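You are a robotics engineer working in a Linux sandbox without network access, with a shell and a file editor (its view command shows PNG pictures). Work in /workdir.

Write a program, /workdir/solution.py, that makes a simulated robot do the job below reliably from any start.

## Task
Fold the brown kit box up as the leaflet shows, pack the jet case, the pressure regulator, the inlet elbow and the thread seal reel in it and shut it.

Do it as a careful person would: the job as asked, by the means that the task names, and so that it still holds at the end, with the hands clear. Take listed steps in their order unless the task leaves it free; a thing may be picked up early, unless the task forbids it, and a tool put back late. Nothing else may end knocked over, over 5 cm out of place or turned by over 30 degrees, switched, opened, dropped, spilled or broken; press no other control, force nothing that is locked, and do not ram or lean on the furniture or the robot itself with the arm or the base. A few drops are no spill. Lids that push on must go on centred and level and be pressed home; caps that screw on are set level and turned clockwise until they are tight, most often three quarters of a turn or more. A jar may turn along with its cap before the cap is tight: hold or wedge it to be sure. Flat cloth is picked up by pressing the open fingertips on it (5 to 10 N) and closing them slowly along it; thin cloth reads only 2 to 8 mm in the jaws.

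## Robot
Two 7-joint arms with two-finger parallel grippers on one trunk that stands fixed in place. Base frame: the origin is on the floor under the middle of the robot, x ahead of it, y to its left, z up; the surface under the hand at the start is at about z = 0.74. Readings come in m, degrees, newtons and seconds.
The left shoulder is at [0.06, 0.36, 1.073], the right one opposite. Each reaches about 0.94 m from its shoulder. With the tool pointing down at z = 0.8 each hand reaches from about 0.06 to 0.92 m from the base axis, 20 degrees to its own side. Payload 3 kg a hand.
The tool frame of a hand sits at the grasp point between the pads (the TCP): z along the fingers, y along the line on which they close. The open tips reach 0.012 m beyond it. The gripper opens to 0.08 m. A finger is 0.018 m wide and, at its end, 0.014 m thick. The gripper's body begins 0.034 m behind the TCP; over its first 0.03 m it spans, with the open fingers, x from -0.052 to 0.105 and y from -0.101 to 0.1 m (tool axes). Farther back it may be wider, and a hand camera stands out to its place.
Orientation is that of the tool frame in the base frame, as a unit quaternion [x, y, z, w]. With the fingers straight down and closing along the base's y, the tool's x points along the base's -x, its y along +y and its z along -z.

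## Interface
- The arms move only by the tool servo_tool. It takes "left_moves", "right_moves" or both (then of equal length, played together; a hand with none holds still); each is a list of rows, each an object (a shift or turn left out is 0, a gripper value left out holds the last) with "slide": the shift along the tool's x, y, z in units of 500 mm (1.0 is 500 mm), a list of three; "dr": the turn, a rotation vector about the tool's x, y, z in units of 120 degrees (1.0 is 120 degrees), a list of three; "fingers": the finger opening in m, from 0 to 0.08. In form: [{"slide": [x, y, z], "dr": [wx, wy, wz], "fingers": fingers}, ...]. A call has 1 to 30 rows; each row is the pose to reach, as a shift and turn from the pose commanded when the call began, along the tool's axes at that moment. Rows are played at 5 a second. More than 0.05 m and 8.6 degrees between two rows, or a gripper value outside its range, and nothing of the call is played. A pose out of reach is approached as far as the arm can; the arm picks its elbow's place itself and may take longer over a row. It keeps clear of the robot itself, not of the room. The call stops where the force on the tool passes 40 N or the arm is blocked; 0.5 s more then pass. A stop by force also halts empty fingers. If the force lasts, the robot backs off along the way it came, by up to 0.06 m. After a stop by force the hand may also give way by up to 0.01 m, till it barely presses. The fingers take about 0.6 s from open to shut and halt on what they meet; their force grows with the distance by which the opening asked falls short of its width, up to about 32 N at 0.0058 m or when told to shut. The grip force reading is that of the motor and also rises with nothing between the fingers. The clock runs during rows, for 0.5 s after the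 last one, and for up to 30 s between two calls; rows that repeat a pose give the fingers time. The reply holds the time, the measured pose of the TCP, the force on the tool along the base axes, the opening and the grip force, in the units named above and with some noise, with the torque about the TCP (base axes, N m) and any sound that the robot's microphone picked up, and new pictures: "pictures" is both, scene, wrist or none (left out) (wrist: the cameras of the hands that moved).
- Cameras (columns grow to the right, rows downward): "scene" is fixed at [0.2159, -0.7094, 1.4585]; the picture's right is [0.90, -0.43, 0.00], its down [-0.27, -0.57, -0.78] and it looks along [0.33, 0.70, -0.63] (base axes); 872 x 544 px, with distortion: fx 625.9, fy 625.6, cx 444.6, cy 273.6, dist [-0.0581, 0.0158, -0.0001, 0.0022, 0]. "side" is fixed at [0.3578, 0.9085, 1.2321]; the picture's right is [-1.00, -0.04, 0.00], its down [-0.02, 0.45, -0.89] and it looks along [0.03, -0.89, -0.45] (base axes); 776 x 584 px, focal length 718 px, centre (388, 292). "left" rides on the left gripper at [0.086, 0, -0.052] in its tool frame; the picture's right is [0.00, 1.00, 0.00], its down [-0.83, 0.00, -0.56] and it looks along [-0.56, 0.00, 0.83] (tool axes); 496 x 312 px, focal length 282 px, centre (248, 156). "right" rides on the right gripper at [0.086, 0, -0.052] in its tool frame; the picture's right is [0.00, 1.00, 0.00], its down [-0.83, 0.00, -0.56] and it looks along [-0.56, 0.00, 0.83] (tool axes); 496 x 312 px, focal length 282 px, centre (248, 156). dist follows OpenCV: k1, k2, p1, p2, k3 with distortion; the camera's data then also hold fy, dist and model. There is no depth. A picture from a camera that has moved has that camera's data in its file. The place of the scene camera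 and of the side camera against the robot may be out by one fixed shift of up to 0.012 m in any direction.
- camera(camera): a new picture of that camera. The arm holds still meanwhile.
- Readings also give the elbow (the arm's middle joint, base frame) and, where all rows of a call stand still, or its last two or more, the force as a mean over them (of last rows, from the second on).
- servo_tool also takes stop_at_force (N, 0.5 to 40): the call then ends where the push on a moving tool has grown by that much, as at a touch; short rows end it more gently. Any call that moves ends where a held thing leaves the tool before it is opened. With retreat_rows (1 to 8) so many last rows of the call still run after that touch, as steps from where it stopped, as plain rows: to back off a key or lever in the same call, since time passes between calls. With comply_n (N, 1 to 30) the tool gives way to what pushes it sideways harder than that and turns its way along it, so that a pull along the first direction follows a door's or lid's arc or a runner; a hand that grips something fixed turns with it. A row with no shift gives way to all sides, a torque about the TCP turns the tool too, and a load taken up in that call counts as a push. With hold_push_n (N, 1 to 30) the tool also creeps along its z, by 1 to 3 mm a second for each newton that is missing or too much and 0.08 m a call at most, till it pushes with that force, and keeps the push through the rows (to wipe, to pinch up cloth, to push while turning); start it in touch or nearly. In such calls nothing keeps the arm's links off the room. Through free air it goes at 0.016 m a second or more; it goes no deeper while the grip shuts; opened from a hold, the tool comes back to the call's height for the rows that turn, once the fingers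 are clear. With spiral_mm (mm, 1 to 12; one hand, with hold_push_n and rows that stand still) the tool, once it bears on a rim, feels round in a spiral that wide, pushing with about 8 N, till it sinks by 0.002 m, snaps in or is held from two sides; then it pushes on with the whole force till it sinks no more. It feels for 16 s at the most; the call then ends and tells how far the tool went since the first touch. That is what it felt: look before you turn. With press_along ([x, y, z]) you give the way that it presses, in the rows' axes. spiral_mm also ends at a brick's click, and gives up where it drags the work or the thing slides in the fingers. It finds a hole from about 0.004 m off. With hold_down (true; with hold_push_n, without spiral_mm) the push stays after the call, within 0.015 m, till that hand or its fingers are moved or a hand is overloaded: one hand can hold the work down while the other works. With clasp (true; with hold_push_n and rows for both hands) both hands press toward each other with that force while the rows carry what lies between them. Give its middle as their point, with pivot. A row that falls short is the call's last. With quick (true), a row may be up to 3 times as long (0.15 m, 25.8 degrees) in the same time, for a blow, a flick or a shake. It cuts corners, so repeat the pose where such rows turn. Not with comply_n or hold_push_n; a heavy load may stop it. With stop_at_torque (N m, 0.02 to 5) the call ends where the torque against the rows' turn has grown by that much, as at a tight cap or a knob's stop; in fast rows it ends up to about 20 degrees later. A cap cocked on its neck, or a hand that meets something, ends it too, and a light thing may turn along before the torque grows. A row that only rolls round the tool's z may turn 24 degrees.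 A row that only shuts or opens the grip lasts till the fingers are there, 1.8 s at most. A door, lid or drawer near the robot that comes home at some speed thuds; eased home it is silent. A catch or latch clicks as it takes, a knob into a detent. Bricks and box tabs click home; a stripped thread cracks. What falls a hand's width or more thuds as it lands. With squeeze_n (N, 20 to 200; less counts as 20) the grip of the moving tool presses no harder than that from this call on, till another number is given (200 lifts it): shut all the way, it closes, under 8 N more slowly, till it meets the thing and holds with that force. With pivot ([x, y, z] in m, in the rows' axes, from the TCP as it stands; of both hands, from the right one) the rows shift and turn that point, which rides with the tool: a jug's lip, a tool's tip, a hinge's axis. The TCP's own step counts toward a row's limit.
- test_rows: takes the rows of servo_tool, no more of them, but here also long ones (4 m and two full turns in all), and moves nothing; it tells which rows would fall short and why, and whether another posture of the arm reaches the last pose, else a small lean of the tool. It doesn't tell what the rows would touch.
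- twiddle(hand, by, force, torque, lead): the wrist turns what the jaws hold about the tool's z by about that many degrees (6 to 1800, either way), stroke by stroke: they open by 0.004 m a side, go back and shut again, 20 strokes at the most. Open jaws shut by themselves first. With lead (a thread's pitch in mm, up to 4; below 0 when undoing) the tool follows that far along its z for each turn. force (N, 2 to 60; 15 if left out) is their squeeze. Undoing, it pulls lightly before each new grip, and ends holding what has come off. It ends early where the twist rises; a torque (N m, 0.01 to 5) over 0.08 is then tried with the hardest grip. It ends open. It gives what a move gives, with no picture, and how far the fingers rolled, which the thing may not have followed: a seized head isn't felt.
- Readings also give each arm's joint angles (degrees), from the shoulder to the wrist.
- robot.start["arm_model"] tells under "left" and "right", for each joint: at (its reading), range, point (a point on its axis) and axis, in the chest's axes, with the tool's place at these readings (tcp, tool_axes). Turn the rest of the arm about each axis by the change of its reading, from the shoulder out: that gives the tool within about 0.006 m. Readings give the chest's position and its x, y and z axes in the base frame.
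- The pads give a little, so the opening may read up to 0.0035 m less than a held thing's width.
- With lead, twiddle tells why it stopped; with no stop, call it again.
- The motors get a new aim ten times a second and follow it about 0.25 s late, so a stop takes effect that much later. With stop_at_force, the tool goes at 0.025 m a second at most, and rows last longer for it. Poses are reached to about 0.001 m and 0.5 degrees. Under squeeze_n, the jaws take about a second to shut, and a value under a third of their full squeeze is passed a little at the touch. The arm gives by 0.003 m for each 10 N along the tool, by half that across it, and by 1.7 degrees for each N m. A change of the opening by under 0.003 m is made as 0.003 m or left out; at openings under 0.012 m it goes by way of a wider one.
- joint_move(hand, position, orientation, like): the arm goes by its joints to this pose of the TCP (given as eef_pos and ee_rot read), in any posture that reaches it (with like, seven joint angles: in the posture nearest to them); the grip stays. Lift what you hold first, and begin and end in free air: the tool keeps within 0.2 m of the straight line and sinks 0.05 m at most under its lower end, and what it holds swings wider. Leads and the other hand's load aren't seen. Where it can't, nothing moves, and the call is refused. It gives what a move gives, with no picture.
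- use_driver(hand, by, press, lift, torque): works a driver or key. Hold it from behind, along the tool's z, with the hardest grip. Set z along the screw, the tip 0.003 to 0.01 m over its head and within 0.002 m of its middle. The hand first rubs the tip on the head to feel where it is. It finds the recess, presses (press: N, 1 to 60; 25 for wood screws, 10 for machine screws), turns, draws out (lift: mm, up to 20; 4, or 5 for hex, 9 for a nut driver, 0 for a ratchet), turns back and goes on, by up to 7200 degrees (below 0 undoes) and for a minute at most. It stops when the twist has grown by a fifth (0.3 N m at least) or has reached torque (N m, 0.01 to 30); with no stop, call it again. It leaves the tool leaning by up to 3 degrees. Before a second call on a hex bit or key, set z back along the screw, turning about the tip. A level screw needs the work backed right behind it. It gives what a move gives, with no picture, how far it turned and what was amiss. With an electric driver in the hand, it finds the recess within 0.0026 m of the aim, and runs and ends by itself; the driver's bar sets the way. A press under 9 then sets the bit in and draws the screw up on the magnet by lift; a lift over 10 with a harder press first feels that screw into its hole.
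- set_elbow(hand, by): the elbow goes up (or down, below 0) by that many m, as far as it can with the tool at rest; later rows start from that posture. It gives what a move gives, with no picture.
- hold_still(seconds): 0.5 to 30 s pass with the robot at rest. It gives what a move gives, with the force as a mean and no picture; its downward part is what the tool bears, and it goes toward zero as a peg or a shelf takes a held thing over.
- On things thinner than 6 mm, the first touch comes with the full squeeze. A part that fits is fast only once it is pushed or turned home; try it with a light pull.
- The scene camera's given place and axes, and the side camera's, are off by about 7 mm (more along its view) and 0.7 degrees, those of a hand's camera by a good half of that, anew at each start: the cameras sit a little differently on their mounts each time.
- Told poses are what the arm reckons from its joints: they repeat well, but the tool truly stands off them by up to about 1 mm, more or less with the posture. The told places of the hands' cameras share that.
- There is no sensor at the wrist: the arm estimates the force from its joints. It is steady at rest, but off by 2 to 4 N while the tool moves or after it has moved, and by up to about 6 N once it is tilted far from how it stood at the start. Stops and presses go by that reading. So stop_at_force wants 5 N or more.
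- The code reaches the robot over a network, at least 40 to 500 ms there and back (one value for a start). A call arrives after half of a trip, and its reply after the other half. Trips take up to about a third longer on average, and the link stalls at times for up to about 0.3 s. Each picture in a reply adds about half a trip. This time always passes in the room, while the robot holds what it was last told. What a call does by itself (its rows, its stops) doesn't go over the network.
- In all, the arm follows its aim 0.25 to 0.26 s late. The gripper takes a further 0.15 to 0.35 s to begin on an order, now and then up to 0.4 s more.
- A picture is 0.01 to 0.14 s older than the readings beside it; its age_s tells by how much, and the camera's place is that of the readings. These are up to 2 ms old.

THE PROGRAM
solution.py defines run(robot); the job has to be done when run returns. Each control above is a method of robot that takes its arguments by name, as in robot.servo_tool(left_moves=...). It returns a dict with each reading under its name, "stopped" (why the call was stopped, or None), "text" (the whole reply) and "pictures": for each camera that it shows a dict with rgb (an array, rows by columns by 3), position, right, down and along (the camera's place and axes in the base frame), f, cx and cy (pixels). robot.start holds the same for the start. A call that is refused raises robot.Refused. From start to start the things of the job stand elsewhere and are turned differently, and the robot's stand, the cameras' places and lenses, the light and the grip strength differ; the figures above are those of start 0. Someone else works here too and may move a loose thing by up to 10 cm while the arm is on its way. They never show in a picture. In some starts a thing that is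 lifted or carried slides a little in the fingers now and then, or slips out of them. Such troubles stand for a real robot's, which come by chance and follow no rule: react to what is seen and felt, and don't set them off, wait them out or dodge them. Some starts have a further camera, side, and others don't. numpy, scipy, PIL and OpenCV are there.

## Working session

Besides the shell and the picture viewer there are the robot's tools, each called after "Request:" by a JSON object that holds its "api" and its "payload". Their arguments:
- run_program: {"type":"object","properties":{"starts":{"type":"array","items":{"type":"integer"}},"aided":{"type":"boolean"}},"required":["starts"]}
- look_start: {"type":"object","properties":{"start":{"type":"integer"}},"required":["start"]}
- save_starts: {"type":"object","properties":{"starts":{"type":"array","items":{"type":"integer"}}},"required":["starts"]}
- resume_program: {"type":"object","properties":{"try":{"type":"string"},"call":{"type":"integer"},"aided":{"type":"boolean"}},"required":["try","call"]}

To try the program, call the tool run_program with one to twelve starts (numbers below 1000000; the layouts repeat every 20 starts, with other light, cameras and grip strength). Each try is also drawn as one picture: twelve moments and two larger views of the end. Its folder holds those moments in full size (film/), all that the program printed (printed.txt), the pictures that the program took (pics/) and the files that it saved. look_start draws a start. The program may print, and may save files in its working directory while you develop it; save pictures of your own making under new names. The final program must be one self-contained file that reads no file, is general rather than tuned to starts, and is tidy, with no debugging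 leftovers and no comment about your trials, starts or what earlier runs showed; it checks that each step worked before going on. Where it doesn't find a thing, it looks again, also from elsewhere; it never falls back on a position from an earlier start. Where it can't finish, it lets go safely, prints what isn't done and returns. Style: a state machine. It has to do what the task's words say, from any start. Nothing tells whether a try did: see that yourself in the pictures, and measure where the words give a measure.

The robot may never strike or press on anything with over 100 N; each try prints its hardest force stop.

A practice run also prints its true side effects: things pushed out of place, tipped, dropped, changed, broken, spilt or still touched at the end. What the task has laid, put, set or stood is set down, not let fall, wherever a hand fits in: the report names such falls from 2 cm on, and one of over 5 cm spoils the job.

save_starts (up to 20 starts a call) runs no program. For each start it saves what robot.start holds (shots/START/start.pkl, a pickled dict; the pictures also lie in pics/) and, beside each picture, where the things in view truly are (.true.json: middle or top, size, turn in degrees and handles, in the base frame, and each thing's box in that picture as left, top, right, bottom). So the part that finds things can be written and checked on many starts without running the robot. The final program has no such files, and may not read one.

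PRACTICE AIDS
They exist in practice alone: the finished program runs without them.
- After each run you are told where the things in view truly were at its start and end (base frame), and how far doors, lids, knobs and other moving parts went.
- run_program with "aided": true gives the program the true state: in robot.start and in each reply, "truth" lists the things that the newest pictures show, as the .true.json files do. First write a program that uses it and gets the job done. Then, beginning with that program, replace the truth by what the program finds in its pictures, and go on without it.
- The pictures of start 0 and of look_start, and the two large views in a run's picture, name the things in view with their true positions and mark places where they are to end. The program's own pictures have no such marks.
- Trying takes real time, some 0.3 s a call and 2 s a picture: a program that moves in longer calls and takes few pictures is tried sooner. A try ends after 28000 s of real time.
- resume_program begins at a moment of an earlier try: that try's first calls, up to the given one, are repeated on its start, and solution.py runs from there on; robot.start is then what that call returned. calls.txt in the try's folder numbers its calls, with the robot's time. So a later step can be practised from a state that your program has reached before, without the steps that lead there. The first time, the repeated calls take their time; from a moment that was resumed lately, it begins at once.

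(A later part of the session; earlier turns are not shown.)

Request:
{"api": "resume_program", "payload": {"try": "039_start13", "call": 304, "aided": true}}

```text
start 13: the program ran to its end; ended at 481 s after 30 calls; force stops 0; side effects: none; picture: runs/040_start13/film.png
truly, at the start (base frame, m): brown kit box middle [0.565, -0.047, 0.741], turned 10.0 degrees; jet case middle [0.357, -0.238, 0.75], turned 70.0 degrees; brown kit box inside top [0.565, -0.045, 0.742], turned 10.0 degrees; pressure regulator middle [0.691, -0.398, 0.751], turned 170.0 degrees; inlet elbow middle [0.355, 0.31, 0.75], turned 160.0 degrees; thread seal reel middle [0.546, 0.339, 0.749], turned 58.0 degrees; brown kit box left front ear middle [0.463, -0.171, 0.741], turned to -0.0 degrees (shut 90.0, open 0.0); brown kit box right lid wing middle [0.639, 0.175, 0.741], turned to 0.0 degrees (shut 90.0, open 0.0); brown kit box lid flap middle [0.513, 0.246, 0.741], turned to 0.0 degrees (shut 90.0, open 0.0); brown kit box wall top middle [0.588, -0.176, 0.741], turned to -0.0 degrees (shut 90.0, open 0.0); brown kit box front wall middle [0.583, -0.149, 0.741], turned to -0.0 degrees (shut 90.0, open 0.0); brown kit box inner wall middle [0.593, -0.204, 0.741], turned to -0.0 degrees (shut 90.0, open 0.0); brown kit box left side middle [0.445, -0.068, 0.741], turned to 0.0 degrees (shut 90.0, open 0.0); brown kit box lid middle [0.53, 0.153, 0.741], turned to 0.0 degrees (shut 90.0, open 0.0); brown kit box right back ear middle [0.666, 0.076, 0.741], turned to 0.0 degrees (shut 90.0, open 0.0); brown kit box back wall middle [0.547, 0.055, 0.741], turned to -0.0 degrees (shut 90.0, open 0.0)
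truly, at the end (base frame, m): brown kit box middle [0.564, -0.036, 0.741], turned 20.0 degrees; thread seal reel middle [0.592, 0.001, 0.751], turned 58.0 degrees; brown kit box wall top middle [0.59, -0.107, 0.792], turned to 87.8 degrees (shut 90.0, open 0.0); brown kit box front wall middle [0.591, -0.109, 0.767], turned to 89.4 degrees (shut 90.0, open 0.0); brown kit box lid flap middle [0.588, -0.1, 0.764], turned to 85.2 degrees (shut 90.0, open 0.0); brown kit box back wall middle [0.537, 0.039, 0.767], turned to 87.9 degrees (shut 90.0, open 0.0); brown kit box lid middle [0.562, -0.03, 0.789], turned to 94.6 degrees (shut 90.0, open 0.0); brown kit box right back ear middle [0.603, 0.059, 0.767], turned to 89.7 degrees (shut 90.0, open 0.0); brown kit box right lid wing middle [0.65, 0.0, 0.769], turned to 89.2 degrees (shut 90.0, open 0.0); brown kit box left side middle [0.474, -0.069, 0.767], turned to 89.6 degrees (shut 90.0, open 0.0); brown kit box right side middle [0.655, -0.002, 0.767], turned to 89.6 degrees (shut 90.0, open 0.0); leaflet middle [0.844, -0.081, 0.873], turned -91.0 degrees
truly, parts that move: brown kit box left front ear turns from 90 (shut) to 0 (open) degrees: -0 at the start, -0 to -0 on the way, -0 at the end; brown kit box right lid wing turns from 90 (shut) to 0 (open) degrees: 0 at the start, 0 to 89.3 on the way, 89.2 at the end; brown kit box lid flap turns from 90 (shut) to 0 (open) degrees: 0 at the start, 0 to 107.4 on the way, 85.2 at the end; brown kit box wall top turns from 90 (shut) to 0 (open) degrees: -0 at the start, -0 to 87.8 on the way, 87.8 at the end; brown kit box front wall turns from 90 (shut) to 0 (open) degrees: -0 at the start, -0 to 90.1 on the way, 89.4 at the end; brown kit box inner wall turns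 from 90 (shut) to 0 (open) degrees: -0 at the start, -0 to -0 on the way, -0 at the end; brown kit box left side turns from 90 (shut) to 0 (open) degrees: 0 at the start, 0 to 89.8 on the way, 89.6 at the end; brown kit box lid turns from 90 (shut) to 0 (open) degrees: 0 at the start, 0 to 94.6 on the way, 94.6 at the end
#3 free t448 ([0.563, -0.034, 0.741], 20.0, 0) BW=90 FL=55 FW=89 LBE=90 LID=42 LS=90 LW=98 RBE=90 RW=89 WT=88
  l err [-0.5  0.1  0.2] 0.2 F [ 0.1 -1.6  2.7] w 0.0698
#6 157 t450 ([0.564, -0.035, 0.741], 20.0, 0) BW=90 FL=55 FW=89 LBE=90 LID=70 LS=90 LW=98 RBE=90 RS=89 RW=89 WT=88
  r err [-0.1  0.1  0.3] 0.3 F [ 0.  -1.9  1.8] w 0.0796
#9 t1 t452 ([0.564, -0.035, 0.741], 20.0, 0) BW=90 FL=80 FW=89 LBE=90 LID=70 LS=90 LW=98 RBE=90 RS=89 RW=89 WT=88
  r err [-0.1  0.  -0.5] 0.2 F [-0.9 -1.9  2.5] w 0.0796
#12 t2 t453 ([0.564, -0.035, 0.741], 20.0, 0) BW=90 FL=107 FW=89 LBE=90 LID=68 LS=90 LW=98 RBE=90 RS=89 RW=89 WT=88
  l err [-0.1  0.4  0.5] 0.1 F [-1.1  1.6  1.3] w 0.0698
  r err [-0.4  0.4 -0.1] 0.3 F [ 0.1 -1.1  1.8] w 0.0796
#15 167 t455 ([0.565, -0.036, 0.741], 20.0, 0) BW=87 FL=91 FW=89 LBE=89 LID=88 LS=90 LW=98 RBE=89 RS=89 RW=89 WT=88
#17 away t457 ([0.565, -0.036, 0.741], 20.0, 0) BW=87 FL=91 FW=89 LBE=89 LID=88 LS=90 LW=98 RBE=89 RS=89 RW=89 WT=88
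  l err [ 0.1 -0.2  2.7] 0.4 F [-1.   0.9  6.3] w 0.0702
#20 press t459 ([0.564, -0.036, 0.741], 20.0, 0) BW=88 FL=85 FW=89 LBE=90 LID=94 LS=90 LW=98 RBE=90 RS=90 RW=89 WT=88
#22 up t461 ([0.564, -0.036, 0.741], 20.0, 0) BW=88 FL=85 FW=89 LID=95 LS=90 RBE=90 RS=90 RW=89 WT=88
#24 up t462 ([0.564, -0.036, 0.741], 20.0, 0) BW=88 FL=85 FW=89 LID=95 LS=90 RBE=90 RS=90 RW=89 WT=88
#27 end t465 ([0.564, -0.036, 0.741], 20.0, 0) BW=88 FL=85 FW=89 LID=95 LS=90 RBE=90 RS=90 RW=89 WT=88
#30 end t480 ([0.564, -0.036, 0.741], 20.0, 0) BW=88 FL=85 FW=89 LID=95 LS=90 RBE=90 RS=90 RW=89 WT=88
```

View /workdir/runs/040_start13/film.png

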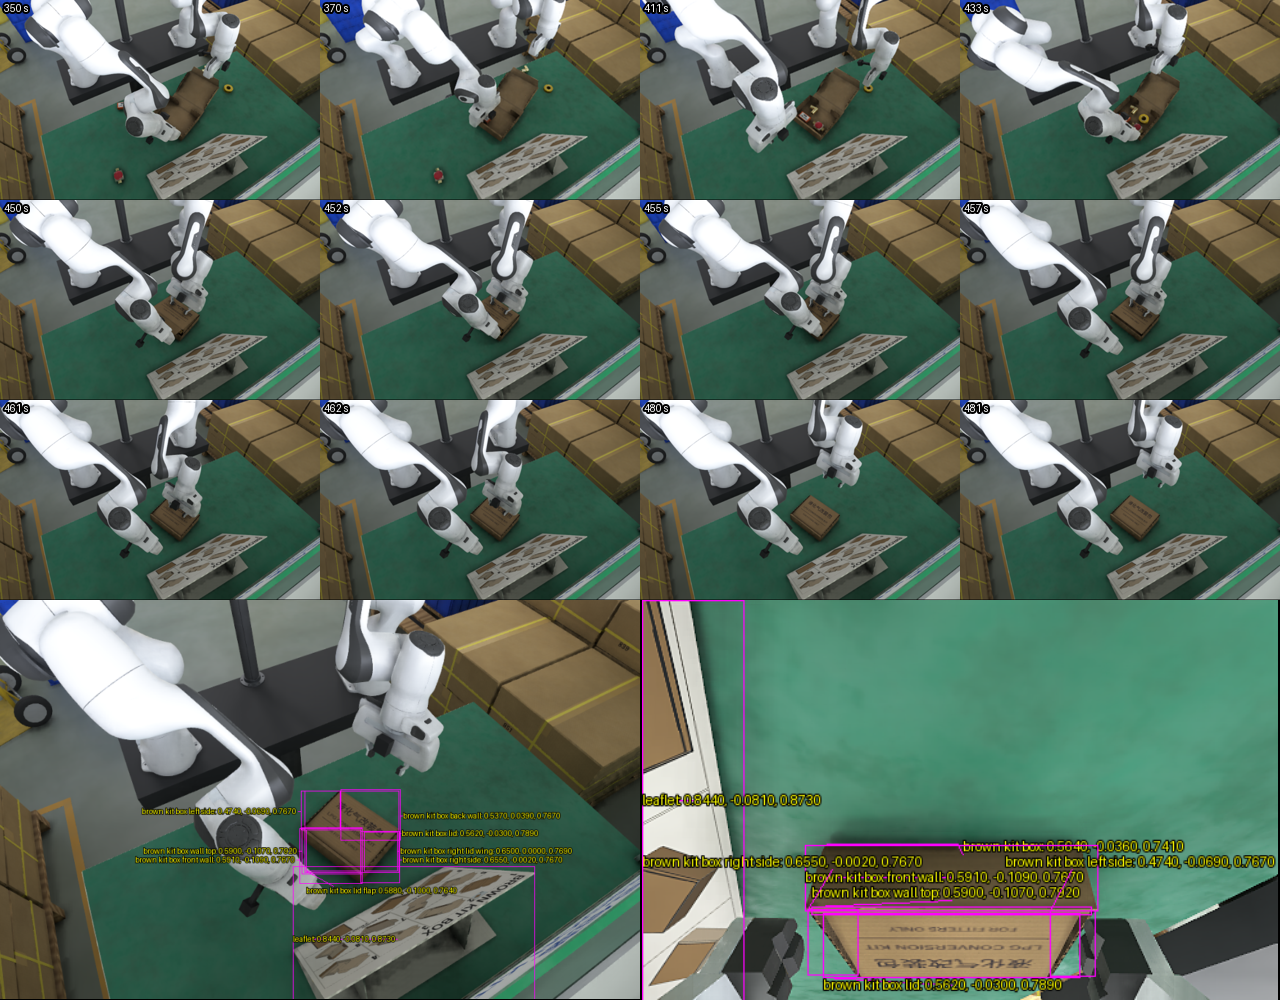

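```bash
cd /workdir && cat util.py && python3 - <<'EOF'
import json,glob,pickle,numpy as np
for s in range(20):
    T={}
    for f in glob.glob(f'shots/{s}/pics/*.true.json'):
        for t in json.load(open(f))['things']: T[t['name']]=t
    st=pickle.load(open(f'shots/{s}/start.pkl','rb'))
    g=lambda n: ('%.2f,%5.2f,%4d'%(*T[n]['centre'][:2],T[n]['yaw']) if n in T else '-'.center(15))
    P=st['pictures']
    print('%2d'%s,'B',g('brown kit box'),T['brown kit box']['centre'][2],'L',g('leaflet'),'J',g('jet case'),'P',g('pressure regulator'),'E',g('inlet elbow'),'R',g('thread seal reel'),'side' in P,round(P['left']['f']),'dist' in P['left'],np.round(P['scene']['position'],1))
print(T.get('leaflet'),P['left'].keys(),P['scene'].keys())
EOF
```

```text
import pickle,cv2,numpy as np
def proj(p,P):
    d=P-p['position']; z=d@p['along']; x=d@p['right']/z; y=d@p['down']/z
    if 'dist' in p:
        k1,k2,p1,p2,k3=p['dist']; r2=x*x+y*y; k=1+k1*r2+k2*r2*r2+k3*r2**3
        x,y=x*k+2*p1*x*y+p2*(r2+2*x*x), y*k+p1*(r2+2*y*y)+2*p2*x*y
    return np.stack([p['cx']+p['f']*x,p['cy']+p.get('fy',p['f'])*y],-1),z
def rect(p,c,ex,ey,u0,u1,v0,v1,res):
    U,V=np.meshgrid(np.arange(u0,u1,res),np.arange(v1,v0,-res))
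    P=c+U[...,None]*ex+V[...,None]*ey
    q,z=proj(p,P); q=(q-0.5).astype(np.float32)
    return cv2.remap(p['rgb'][:,:,::-1].copy(),q[...,0],q[...,1],cv2.INTER_CUBIC),q
 0 B 0.54, 0.10, 156 0.741 L 0.81,-0.05, -97 J 0.44,-0.28, -94 P 0.64,-0.35,-113 E 0.56, 0.38,   9 R 0.41, 0.41,  77 True 282 False [ 0.2 -0.7  1.5]
 1 B 0.46,-0.11,  25 0.741 L        -        J 0.37,-0.41, 147 P 0.47,-0.43, -29 E 0.45, 0.29, -82 R 0.60, 0.20,-133 True 282 False [ 0.9 -0.3  1.6]
 2 B 0.56,-0.17,  -7 0.741 L        -        J 0.44,-0.38,   7 P 0.59,-0.54, 115 E 0.44, 0.22, -62 R 0.59, 0.23,-168 True 282 False [-0.1 -1.2  2. ]
 3 B 0.45,-0.16, -12 0.741 L 0.75,-0.08, -87 J 0.41,-0.44,-152 P 0.65,-0.52, -42 E 0.39, 0.17,  80 R 0.46, 0.31, 142 True 282 False [-0.  -0.7  1.5]
 4 B 0.46,-0.15,  12 0.741 L        -        J 0.46,-0.50, 100 P 0.60,-0.51, -10 E 0.52, 0.22, 110 R 0.63, 0.12, 136 True 282 False [1.  0.4 1.4]
 5 B 0.45,-0.16, -17 0.741 L        -        J 0.68,-0.45,  84 P 0.48,-0.42,  88 E 0.37, 0.22, -85 R 0.54, 0.20,-136 True 282 False [ 0.1 -0.7  1.4]
 6 B 0.51,-0.05,   8 0.741 L 0.78, 0.14, -79 J 0.46,-0.30,  32 P 0.33,-0.37,   8 E 0.42, 0.35,-140 R 0.32, 0.28,-104 True 282 False [0.  0.6 1.5]
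 7 B 0.45,-0.04, 159 0.741 L 0.81, 0.03, -93 J 0.31,-0.39,  76 P 0.57,-0.37, -75 E 0.44, 0.38, 148 R 0.54, 0.21, 117 True 282 False [0.3 0.8 1.4]
 8 B 0.61,-0.14,   8 0.741 L        -        J 0.70,-0.55, -36 P 0.49,-0.47,  28 E 0.57, 0.21,-142 R 0.82, 0.15, 125 True 282 False [ 0.1 -1.2  1.5]
 9 B 0.63,-0.04,  21 0.741 L        -        J 0.50,-0.29,-107 P 0.72,-0.32,  -6 E 0.50, 0.36,  65 R 0.63, 0.32,-111 True 282 False [-0.2 -1.6  2. ]
10 B 0.59,-0.04,  31 0.741 L        -        J 0.70,-0.35, 170 P 0.55,-0.35, -10 E 0.49, 0.46,  79 R 0.59, 0.35, -93 True 282 False [-0.2  1.3  1.9]
11 B 0.46,-0.20,  12 0.741 L        -        J 0.56,-0.44, -37 P 0.64,-0.52, -25 E 0.37, 0.13,  15 R 0.69,-0.03, -25 True 282 False [ 0.2 -0.8  1.4]
12 B 0.52,-0.04,  21 0.741 L        -        J 0.53,-0.35,-160 P 0.64,-0.36, 165 E 0.45, 0.48,-104 R 0.70, 0.37, -82 True 282 False [0.1 1.4 1.9]
13 B 0.56,-0.05,  10 0.741 L        -        J 0.36,-0.24,  70 P 0.69,-0.40, 170 E 0.35, 0.31, 160 R 0.55, 0.34,  58 True 282 False [ 1.  -0.3  1.6]
14 B 0.58,-0.19,  19 0.741 L 0.88, 0.00, -81 J 0.45,-0.44, 110 P 0.71,-0.46, 143 E 0.51, 0.29,  84 R 0.57, 0.18,  36 True 282 False [-0.1 -1.7  2.2]
15 B 0.54,-0.07,  -7 0.741 L        -        J 0.66,-0.43, 100 P 0.65,-0.34, -18 E 0.39, 0.08, 145 R 0.75, 0.29,-157 True 282 False [-0.1 -1.   1.5]
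16 B 0.47,-0.17,  25 0.741 L        -        J 0.71,-0.36, 146 P 0.50,-0.49,-175 E 0.41, 0.23,-116 R 0.63, 0.34,-111 True 282 False [0.2 0.7 1.4]
17 B 0.47,-0.20, -25 0.741 L 0.81,-0.13, -94 J 0.56,-0.47,  93 P 0.61,-0.56,-167 E 0.40, 0.14, -82 R 0.55, 0.18,-111 True 282 False [ 0.8 -1.1  1.7]
18 B 0.46,-0.23,  28 0.741 L        -        J 0.38,-0.48, 137 P 0.54,-0.64,-130 E 0.62, 0.17,  48 R 0.59, 0.06,  83 True 282 False [ 1.  -0.6  1.6]
19 B 0.51,-0.21,  36 0.741 L        -        J 0.64,-0.44, 139 P 0.78,-0.41,   4 E 0.43, 0.15,  69 R 0.46, 0.27,-101 True 282 False [-0.  -0.6  1.4]
None dict_keys(['position', 'right', 'down', 'along', 'f', 'cx', 'cy', 'age_s', 'rgb']) dict_keys(['position', 'right', 'down', 'along', 'f', 'cx', 'cy', 'fy', 'dist', 'model', 'age_s', 'rgb'])
```

```bash
cd /workdir && ls && cat lib1.py
```

```text
e1.py
e2.py
e3.py
e4.py
e5.py
e6.py
e7.py
e8.py
f1.py
f10.py
f11.py
f12.py
f2.py
f3.py
f4.py
f5.py
f6.py
f7.py
f8.py
f9.py
kin.py
lib0.py
lib1.py
mont.py
pics
runs
shots
solution.py
start0
tmp
util.py
import numpy as np, cv2
from scipy.spatial.transform import Rotation as Rot
np.set_printoptions(precision=4,suppress=True,linewidth=200)
def unit(v):
    v=np.asarray(v,float); return v/np.linalg.norm(v)
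def frame(z,x):
    z=unit(z); x=np.asarray(x,float); x=unit(x-z*(x@z)); return np.column_stack([x,np.cross(z,x),z])
def rot(axis,deg): return Rot.from_rotvec(unit(axis)*np.radians(deg)).as_matrix()
def cs(a): return np.cos(np.radians(a)),np.sin(np.radians(a))
X,Y,Z=np.eye(3)
V=lambda *a: np.array(a,float)
TIP=0.0122
SH={'left side':'LS','right side':'RS','left front ear':'LFE','right front ear':'RFE','left back ear':'LBE','right back ear':'RBE','front wall':'FW','wall top':'WT','inner wall':'IW','back wall':'BW','lid':'LID','lid flap':'FL','left lid wing':'LW','right lid wing':'RW'}
class Bot:
    def __init__(s,robot,C=(0.565,-0.047),yaw=10):
        s.r=robot; s.last=robot.start; s.n=0
        s.cmd={h:s.pose(h) for h in('left','right')}
        s.setbox(C,yaw)
    def setbox(s,C,yaw): s.C=V(C[0],C[1],0.74); s.RB=rot(Z,yaw); s.yaw=yaw
    def pose(s,h): return np.array(s.last[h+'_eef_pos']),Rot.from_quat(s.last[h+'_ee_rot']).as_matrix()
    def F(s,h): return (s.RB.T@np.array(s.last[h+'_force'])).round(1)
    def at(s,p,R,off=(0,0,TIP)):
        "world pose with the tool point off at box point p, box orientation R"
        return (s.C+s.RB@(np.array(p,float)-R@np.array(off,float)),s.RB@R)
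    def path(s,step=0.04,rs=8.0,log=False,**kw):
        "waypoints (p,R[,g[,step]])"
        P={h:[s.cmd[h]]+list(kw.pop(h)) for h in('left','right') if h in kw}
        rows={h:[] for h in P}
        for i in range(len(next(iter(P.values())))-1):
            n=1
            for h,w in P.items():
                st=w[i+1][3] if len(w[i+1])>3 else step
                n=max(n,np.ceil(np.linalg.norm(w[i+1][0]-w[i][0])/st-1e-6),np.ceil(np.degrees(Rot.from_matrix(w[i][1].T@w[i+1][1]).magnitude())/rs))
            for h,w in P.items():
                rv=Rot.from_matrix(w[i][1].T@w[i+1][1]).as_rotvec()
                for k in range(1,int(n)+1):
                    rows[h].append((w[i][0]+(w[i+1][0]-w[i][0])*k/n,w[i][1]@Rot.from_rotvec(rv*k/n).as_matrix(),w[i+1][2] if len(w[i+1])>2 else None))
        N=len(next(iter(rows.values()))); a=0
        while a<N:
            e=min(N,a+30)
            for h in P:
                for k in range(a,e):
                    if Rot.from_matrix(s.cmd[h][1].T@rows[h][k][1]).magnitude()>2.0: e=min(e,k);break
            args={}
            for h in P:
                p0,R0=s.cmd[h]; L=[]
                for p,R,g in rows[h][a:e]:
                    d={'slide':list(R0.T@(p-p0)/0.5),'dr':list(np.degrees(Rot.from_matrix(R0.T@R).as_rotvec())/120)}
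                    if g is not None: d['fingers']=float(g)
                    L.append(d)
                args[h+'_moves']=L
            s.last=s.r.servo_tool(**args,**kw); s.n+=1
            bad=False
            for h in P:
                s.cmd[h]=rows[h][e-1][:2]
                p,R=s.pose(h); dp=s.RB.T@(p-s.cmd[h][0]); dr=np.degrees(Rot.from_matrix(R.T@s.cmd[h][1]).magnitude())
                short=not s.last['stopped'] and (np.linalg.norm(dp)>0.02 or dr>6 or 'fell short' in s.last['text'])
                if log or short: print(' ',h[0],'err',(dp*1000).round(1),round(dr,1),'F',s.F(h),'w',s.last[h+'_gripper_width'])
                if short:
                    bad=True; p0,R0=p,R; P1,R1=s.cmd[h]
                    t=s.r.test_rows(**{h+'_moves':[{'slide':list(R0.T@(P1-p0)/0.5),'dr':list(np.degrees(Rot.from_matrix(R0.T@R1).as_rotvec())/120)}]}); s.n+=1
                    print('SHORT',s.last[h+'_joint angles'],t['text'][:300])
                if s.last['stopped'] or 'hold_push_n' in kw or short: s.cmd[h]=(p,R)
            s.snd(s.last)
            if s.last['stopped']:
                if 'as was asked' not in s.last['stopped']:
                    print('STOP',s.last['clock'],s.last['stopped'][:130],{h:s.RB.T@(s.pose(h)[0]-s.C) for h in P})
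                    s.cmd={h:s.pose(h) for h in s.cmd}
                return False
            if bad: return False
            a=e
        return True
    def snd(s,r):
        L=[l for l in r['text'].split('\n') if not l.startswith(('left','right','chest','clock','stopped','stops'))]
        if L: print('  TXT',str(L)[:200])
    def wait(s,t): s.last=s.r.hold_still(seconds=t); s.n+=1; s.snd(s.last)
    def sync(s,h): s.cmd[h]=s.pose(h)
    def go(s,h,*w,**kw): return s.path(**{h:w},**kw)
    def by(s,h,d,g=None,**kw): return s.go(h,(s.cmd[h][0]+s.RB@np.array(d),s.cmd[h][1],g),**kw)
    def grip(s,h,g,**kw): return s.by(h,[0,0,0],g=g,**kw)
    def see(s,tag='',cams=('scene',),upd=False):
        T={}
        for c in cams:
            r=s.r.camera(camera=c); s.n+=1
            T.update({t['name'].replace('brown kit box ',''):t for t in r['truth']})
        B=T.get('brown kit box')
        if B and upd: s.setbox(B['centre'],B['yaw'])
        s.T=T; s.A={SH[n]:t['now'] for n,t in T.items() if n in SH}
        print(f"#{s.n} {tag} t{s.last['clock']:.0f}",B and (B['centre'],B['yaw'],B['tilt']),' '.join(f'{n}={a:.0f}' for n,a in sorted(s.A.items()) if abs(a)>0.5))
        return s.A
def hold(b,h,p,R,off,press=0.008):
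    p=V(*p)
    b.go(h,b.at(p+0.07*Z,R,off)+(0.08,),b.at(p+0.008*Z,R,off)); b.sync(h)
    b.go(h,b.at(p+0.002*Z,R,off)+(None,0.002),b.at(p-0.002*Z,R,off)+(None,0.001),b.at(p-press*Z,R,off)+(None,0.002),log=True)
def home(b,h,pose,like=(8,0,4,130,0,50,10)):
    b.last=b.r.joint_move(hand=h,position=list(pose[0]),orientation=list(Rot.from_matrix(pose[1]).as_quat()),like=list(like)); b.n+=1; b.cmd[h]=pose[:2]
    print(' home',b.last[h+'_joint angles'],b.last['stopped'])
```

```bash
cd /workdir && for f in f1 f2 f3 f4 f5; do echo "#### $f"; cat $f.py; done
```

```text
#### f1
def fold(b,h,hinge,out,L,cam,top=178,rpush=None):
    "pad-lift a flat panel and fold it right over. hinge point, outward direction, panel length"
    hinge=V(*hinge); out=V(*out)
    R=rot(np.cross(Z,out),1.8)@frame(-Z,cam)
    sg=np.sign(R[:,1]@out); off=(0,0.04*sg,TIP)
    P=lambda u,z,st=0.04: b.at(hinge+out*u+Z*(z+0.0005),R,off)+(0.08,st)
    r=L-0.005
    b.go(h,P(L+0.007,0.09),P(L+0.007,0.01)); b.sync(h)
    def stroke(a1):
        b.go(h,P(L+0.007,0.003,0.01),P(L+0.007,-0.001,0.001),P(r+0.001,-0.001,0.002),*[P(r*cs(a)[0],r*cs(a)[1],0.01) for a in np.linspace(0,a1,int(a1/5)+1)],log=True)
    for k in range(3):
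        stroke(50); A=b.see('s',('right',))
        if A.get('RS' if out[0]>0 else 'LS',0)>35: break
        b.go(h,P(L+0.007,0.04))
    rp=rpush or L-0.012
    b.go(h,P(0.6*L*0.9,0.62*L,0.008),P(0.001,rp,0.008),*[P(rp*cs(a)[0]+0.001*cs(a)[1],0.001+rp*cs(a)[1]-0.001*cs(a)[0],0.008) for a in np.linspace(90,165,7)],log=True)
    b.see('165')
    return P
def run(robot):
    b=Bot(robot)
    RL=rot(X,-40)@frame(-Z,-Y)
    b.go('right',b.at((0.1,-0.1,0.12),frame(-Z,-Y)))
    for sx in (1,-1):
        hold(b,'left',(-0.02*sx,0.122,0.002),RL,(-0.0088,0,TIP),0.009)
        P=fold(b,'right',(0.096*sx,0.025,0),(sx,0,0),0.05,-Y)
        for z in (0.006,0.002,-0.002):
            b.go('right',P(-0.038,z,0.002),log=True); b.see(z,('right',))
        for k in range(2):
            b.go('right',*[P(0.042*cs(a)[0]+0.002,0.004+0.042*cs(a)[1],0.015) for a in np.linspace(165,60,6)]); b.see('rel',('right',))
            if k==0 and sx>0:
                b.go('right',*[P(0.038*cs(a)[0],0.002+0.038*cs(a)[1],0.012) for a in np.linspace(75,170,7)],P(-0.038,0.0,0.002),log=True); b.see('again',('right',))
            else: break
        b.by('right',[0,0,0.06]); b.by('left',[0,0,0.05])
        b.see('done',upd=True)
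#### f2
DOWN=frame(-Z,-X)
def ear(b,h,sx,sy,top=155,g=0.004):
    def P(e,z=0.028,g=g,st=0.02,rho=0.043):
        d=V(-sx*cs(e)[1],sy*cs(e)[0],0)
        return b.at(V(sx*0.096,sy*0.075,z)+rho*d,frame(-Z,d*sx))+(g,st)
    b.go(h,P(-10,0.1,0.06,0.04),P(-10,0.06,0.06,0.04)); b.sync(h)
    b.go(h,P(-10,g=0.06)); b.go(h,P(-5)); b.see('grip',(h,))
    b.go(h,*[P(e) for e in np.linspace(0,90,7)],log=True); b.see('e90',(h,))
    b.go(h,*[P(e) for e in np.linspace(90,top-10,5)],log=True); b.see('e',(h,))
    b.go(h,P(top),log=True); b.see('e',(h,))
    b.r.hold_still(seconds=1.0); b.n+=1
    b.go(h,*[P(e) for e in np.linspace(top,88,5)]); b.go(h,P(88,g=0.03)); b.go(h,P(88,0.1,0.03)); b.see('rel',(h,))
def run(robot):
    b=Bot(robot); b.see('start',upd=True)
    b.go('right',b.at((0,-0.16,0.12),frame(-Z,-Y)))
    RL=rot(X,-40)@frame(-Z,-Y)
    hold(b,'left',(0,0.122,0.002),RL,(-0.0088,0,TIP),0.007)
    ear(b,'right',1,-1); ear(b,'right',-1,-1,165)
    b.see('front ears',upd=True)
    b.by('left',[0,0,0.08]); b.go('left',b.at((0,0.25,0.15),DOWN))
    b.go('right',b.at((0,-0.13,0.1),rot(X,40)@frame(-Z,Y)))
    hold(b,'right',(0,-0.122,0.002),rot(X,40)@frame(-Z,Y),(-0.0088,0,TIP),0.007)
    ear(b,'left',1,1,160,0.0); ear(b,'left',-1,1,160,0.006)
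    b.by('right',[0,0,0.08]); b.go('left',b.at((0,0.25,0.15),DOWN)); b.go('right',b.at((0,-0.2,0.12),DOWN))
    b.see('ears',('scene','side'),upd=True)
#### f3
DOWN=frame(-Z,-X)
def run(robot):
    b=Bot(robot); b.see('start',upd=True); h='right'
    RL=rot(X,-40)@frame(-Z,-Y)
    hold(b,'left',(0,0.122,0.002),RL,(-0.0088,0,TIP),0.008)
    R=rot(X,1.8)@DOWN
    P=lambda y,z,st=0.04: b.at((0,y,z+0.0005),R,(0,-0.04,TIP))+(0.08,st)
    arc=lambda a,r: P(-0.078-r*cs(a)[0],r*cs(a)[1],0.01)
    b.go(h,P(-0.191,0.09),P(-0.191,0.01)); b.sync(h)
    for k in range(3):
        b.go(h,P(-0.191,0.003,0.01),P(-0.191,-0.001,0.001),P(-0.181,-0.001,0.002),log=True)
        b.go(h,*[arc(a,0.102) for a in np.linspace(0,20,5)])
        b.go(h,*[arc(a,0.101) for a in np.linspace(25,45,5)],log=True)
        A=b.see('lift',('right',))
        if A.get('FW',0)>15: break
        b.go(h,P(-0.191,0.09))
    b.go(h,arc(55,0.088),arc(70,0.08),arc(88,0.075),log=True); b.see('push',('right',))
    b.go(h,P(-0.13,0.07,0.02),P(-0.17,0.07),P(-0.2,0.13),P(-0.25,0.13)); b.see('rel',('right',))
    def Q(y,z,t,w,st=0.008): return b.at((0,y,z),rot(X,t)@DOWN,(0,-w/2,TIP))+(w,st)
    b.go(h,Q(-0.25,0.1,35,0.04,0.04),Q(-0.22,0.03,35,0.04,0.04))
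    b.go(h,Q(-0.15,0.03,35,0.04),Q(-0.125,0.035,35,0.04),Q(-0.10,0.035,35,0.04),Q(-0.081,0.032,35,0.04),Q(-0.081,0.03,15,0.04),Q(-0.081,0.024,0,0.034),Q(-0.081,0.018,0,0.024),log=True); b.see('v6',('right',))
    for k in range(3):
        b.go(h,Q(-0.080,0.018,0,0.012)[:2]+(0.0,)); b.r.hold_still(seconds=1); b.n+=1; b.grip(h,0.0,log=True); b.see('v7',('right',))
        if b.last['right_gripper_width']<0.011: break
        b.by(h,[0,0,0.003],log=True); b.see('up',('right',))
        if b.last['right_gripper_width']<0.011: break
        b.go(h,Q(-0.081,0.018,0,0.024))
    b.grip(h,0.03); b.by(h,[0,0,0.07]); b.by('left',[0,0,0.07]); b.see('end',('right',))
#### f4
DOWN=frame(-Z,-X)
def run(robot):
    b=Bot(robot); h='right'; b.setbox((0.554,-0.036),20)
    def Q(y,z,t,w,st=0.008): return b.at((0,y,z),rot(X,t)@DOWN,(0,-w/2,TIP))+(w,st)
    def s(t):
        b.wait(0.5); b.grip(h,0.0,log=True); b.see(t,('right',))
    b.go(h,Q(-0.081,0.014,0,0.024))
    b.go(h,Q(-0.080,0.014,0,0.012)[:2]+(0.0,)); s('low')
    b.go(h,Q(-0.081,0.015,-5,0.008)[:2]+(0.0,)); s('tilt')
    b.go(h,Q(-0.083,0.016,-10,0.008)[:2]+(0.0,)); s('tilt2')
    b.by(h,[0,0,-0.005]); s('down')
    b.grip(h,0.03); b.by(h,[0,0,0.07]); b.see('end',('right',))
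    b.go(h,b.at((0,-0.075,0.07),DOWN)+(0.0,)); b.go(h,b.at((0,-0.075,0.057),DOWN)+(0.0,0.004),b.at((0,-0.075,0.044),DOWN)+(0.0,0.001),log=True); b.see('press',('right',))
    b.by(h,[0,0,0.04]); b.see('end',('right',))
#### f5
DOWN=frame(-Z,-X)
def lift(b,h,hinge,out,L,cam,name,w=0.08,a1=50):
    hinge=V(*hinge); out=V(*out)
    R=rot(np.cross(Z,out),np.degrees(0.0025/w))@frame(-Z,cam)
    sg=np.sign(R[:,1]@out); off=(0,w/2*sg,TIP)
    P=lambda u,z,st=0.04: b.at(hinge+out*u+Z*(z+0.0005),R,off)+(w,st)
    r=L-0.005
    b.go(h,P(L+0.007,0.09),P(L+0.007,0.01)); b.sync(h)
    for k in range(3):
        b.go(h,P(L+0.007,0.003,0.01),P(L+0.007,-0.001,0.001),P(r+0.001,-0.001,0.002),*[P(r*cs(a)[0],r*cs(a)[1],0.01) for a in np.linspace(0,a1,int(a1/5)+1)],log=True)
        A=b.see('s',(h,))
        if A.get(name,0)>30: break
        b.go(h,P(L+0.007,0.04))
    return P
def over(b,h,P,L,zs):
    rp=L-0.011
    b.go(h,P(0.54*L,0.62*L,0.008),P(0.001,rp,0.008),*[P(rp*cs(a)[0]+0.001*cs(a)[1],0.001+rp*cs(a)[1]-0.001*cs(a)[0],0.008) for a in np.linspace(90,155,6)],log=True)
    b.see('155',(h,))
    for z in zs:
        b.go(h,P(-rp,z,0.002),log=True); b.see(z,(h,))
    b.wait(1.0)
    b.go(h,*[P((rp+0.003)*cs(a)[0]+0.002,0.004+(rp+0.003)*cs(a)[1],0.015) for a in np.linspace(165,65,6)],P(0.02,0.09)); b.see('rel',(h,))
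def run(robot):
    b=Bot(robot); b.setbox((0.555,-0.036),20)
    b.by('left',[0,0,0.08])
    RL=rot(X,-40)@frame(-Z,-Y); RR=rot(X,40)@frame(-Z,Y)
    for sx in (1,-1):
        hold(b,'left',(0,0.295,0.002),RL,(-0.0088,0,TIP),0.009)
        if sx>0: b.go('right',b.at((0,0.1,0.12),frame(-Z,-Y)))
        P=lift(b,'right',(0.0917*sx,0.195,0),(sx,0,0),0.043,-Y,'RW' if sx>0 else 'LW')
        over(b,'right',P,0.043,(0.012,) if sx>0 else (0.009,0.005,0.001))
        b.by('left',[0,0,0.02]); b.see('done',('scene',),upd=True)
    b.by('left',[0,0,0.08])
    b.go('right',b.at((0,0.1,0.15),DOWN)); b.go('left',b.at((0,0.35,0.15),DOWN)); b.see('wings',('scene','side'),upd=True)
```

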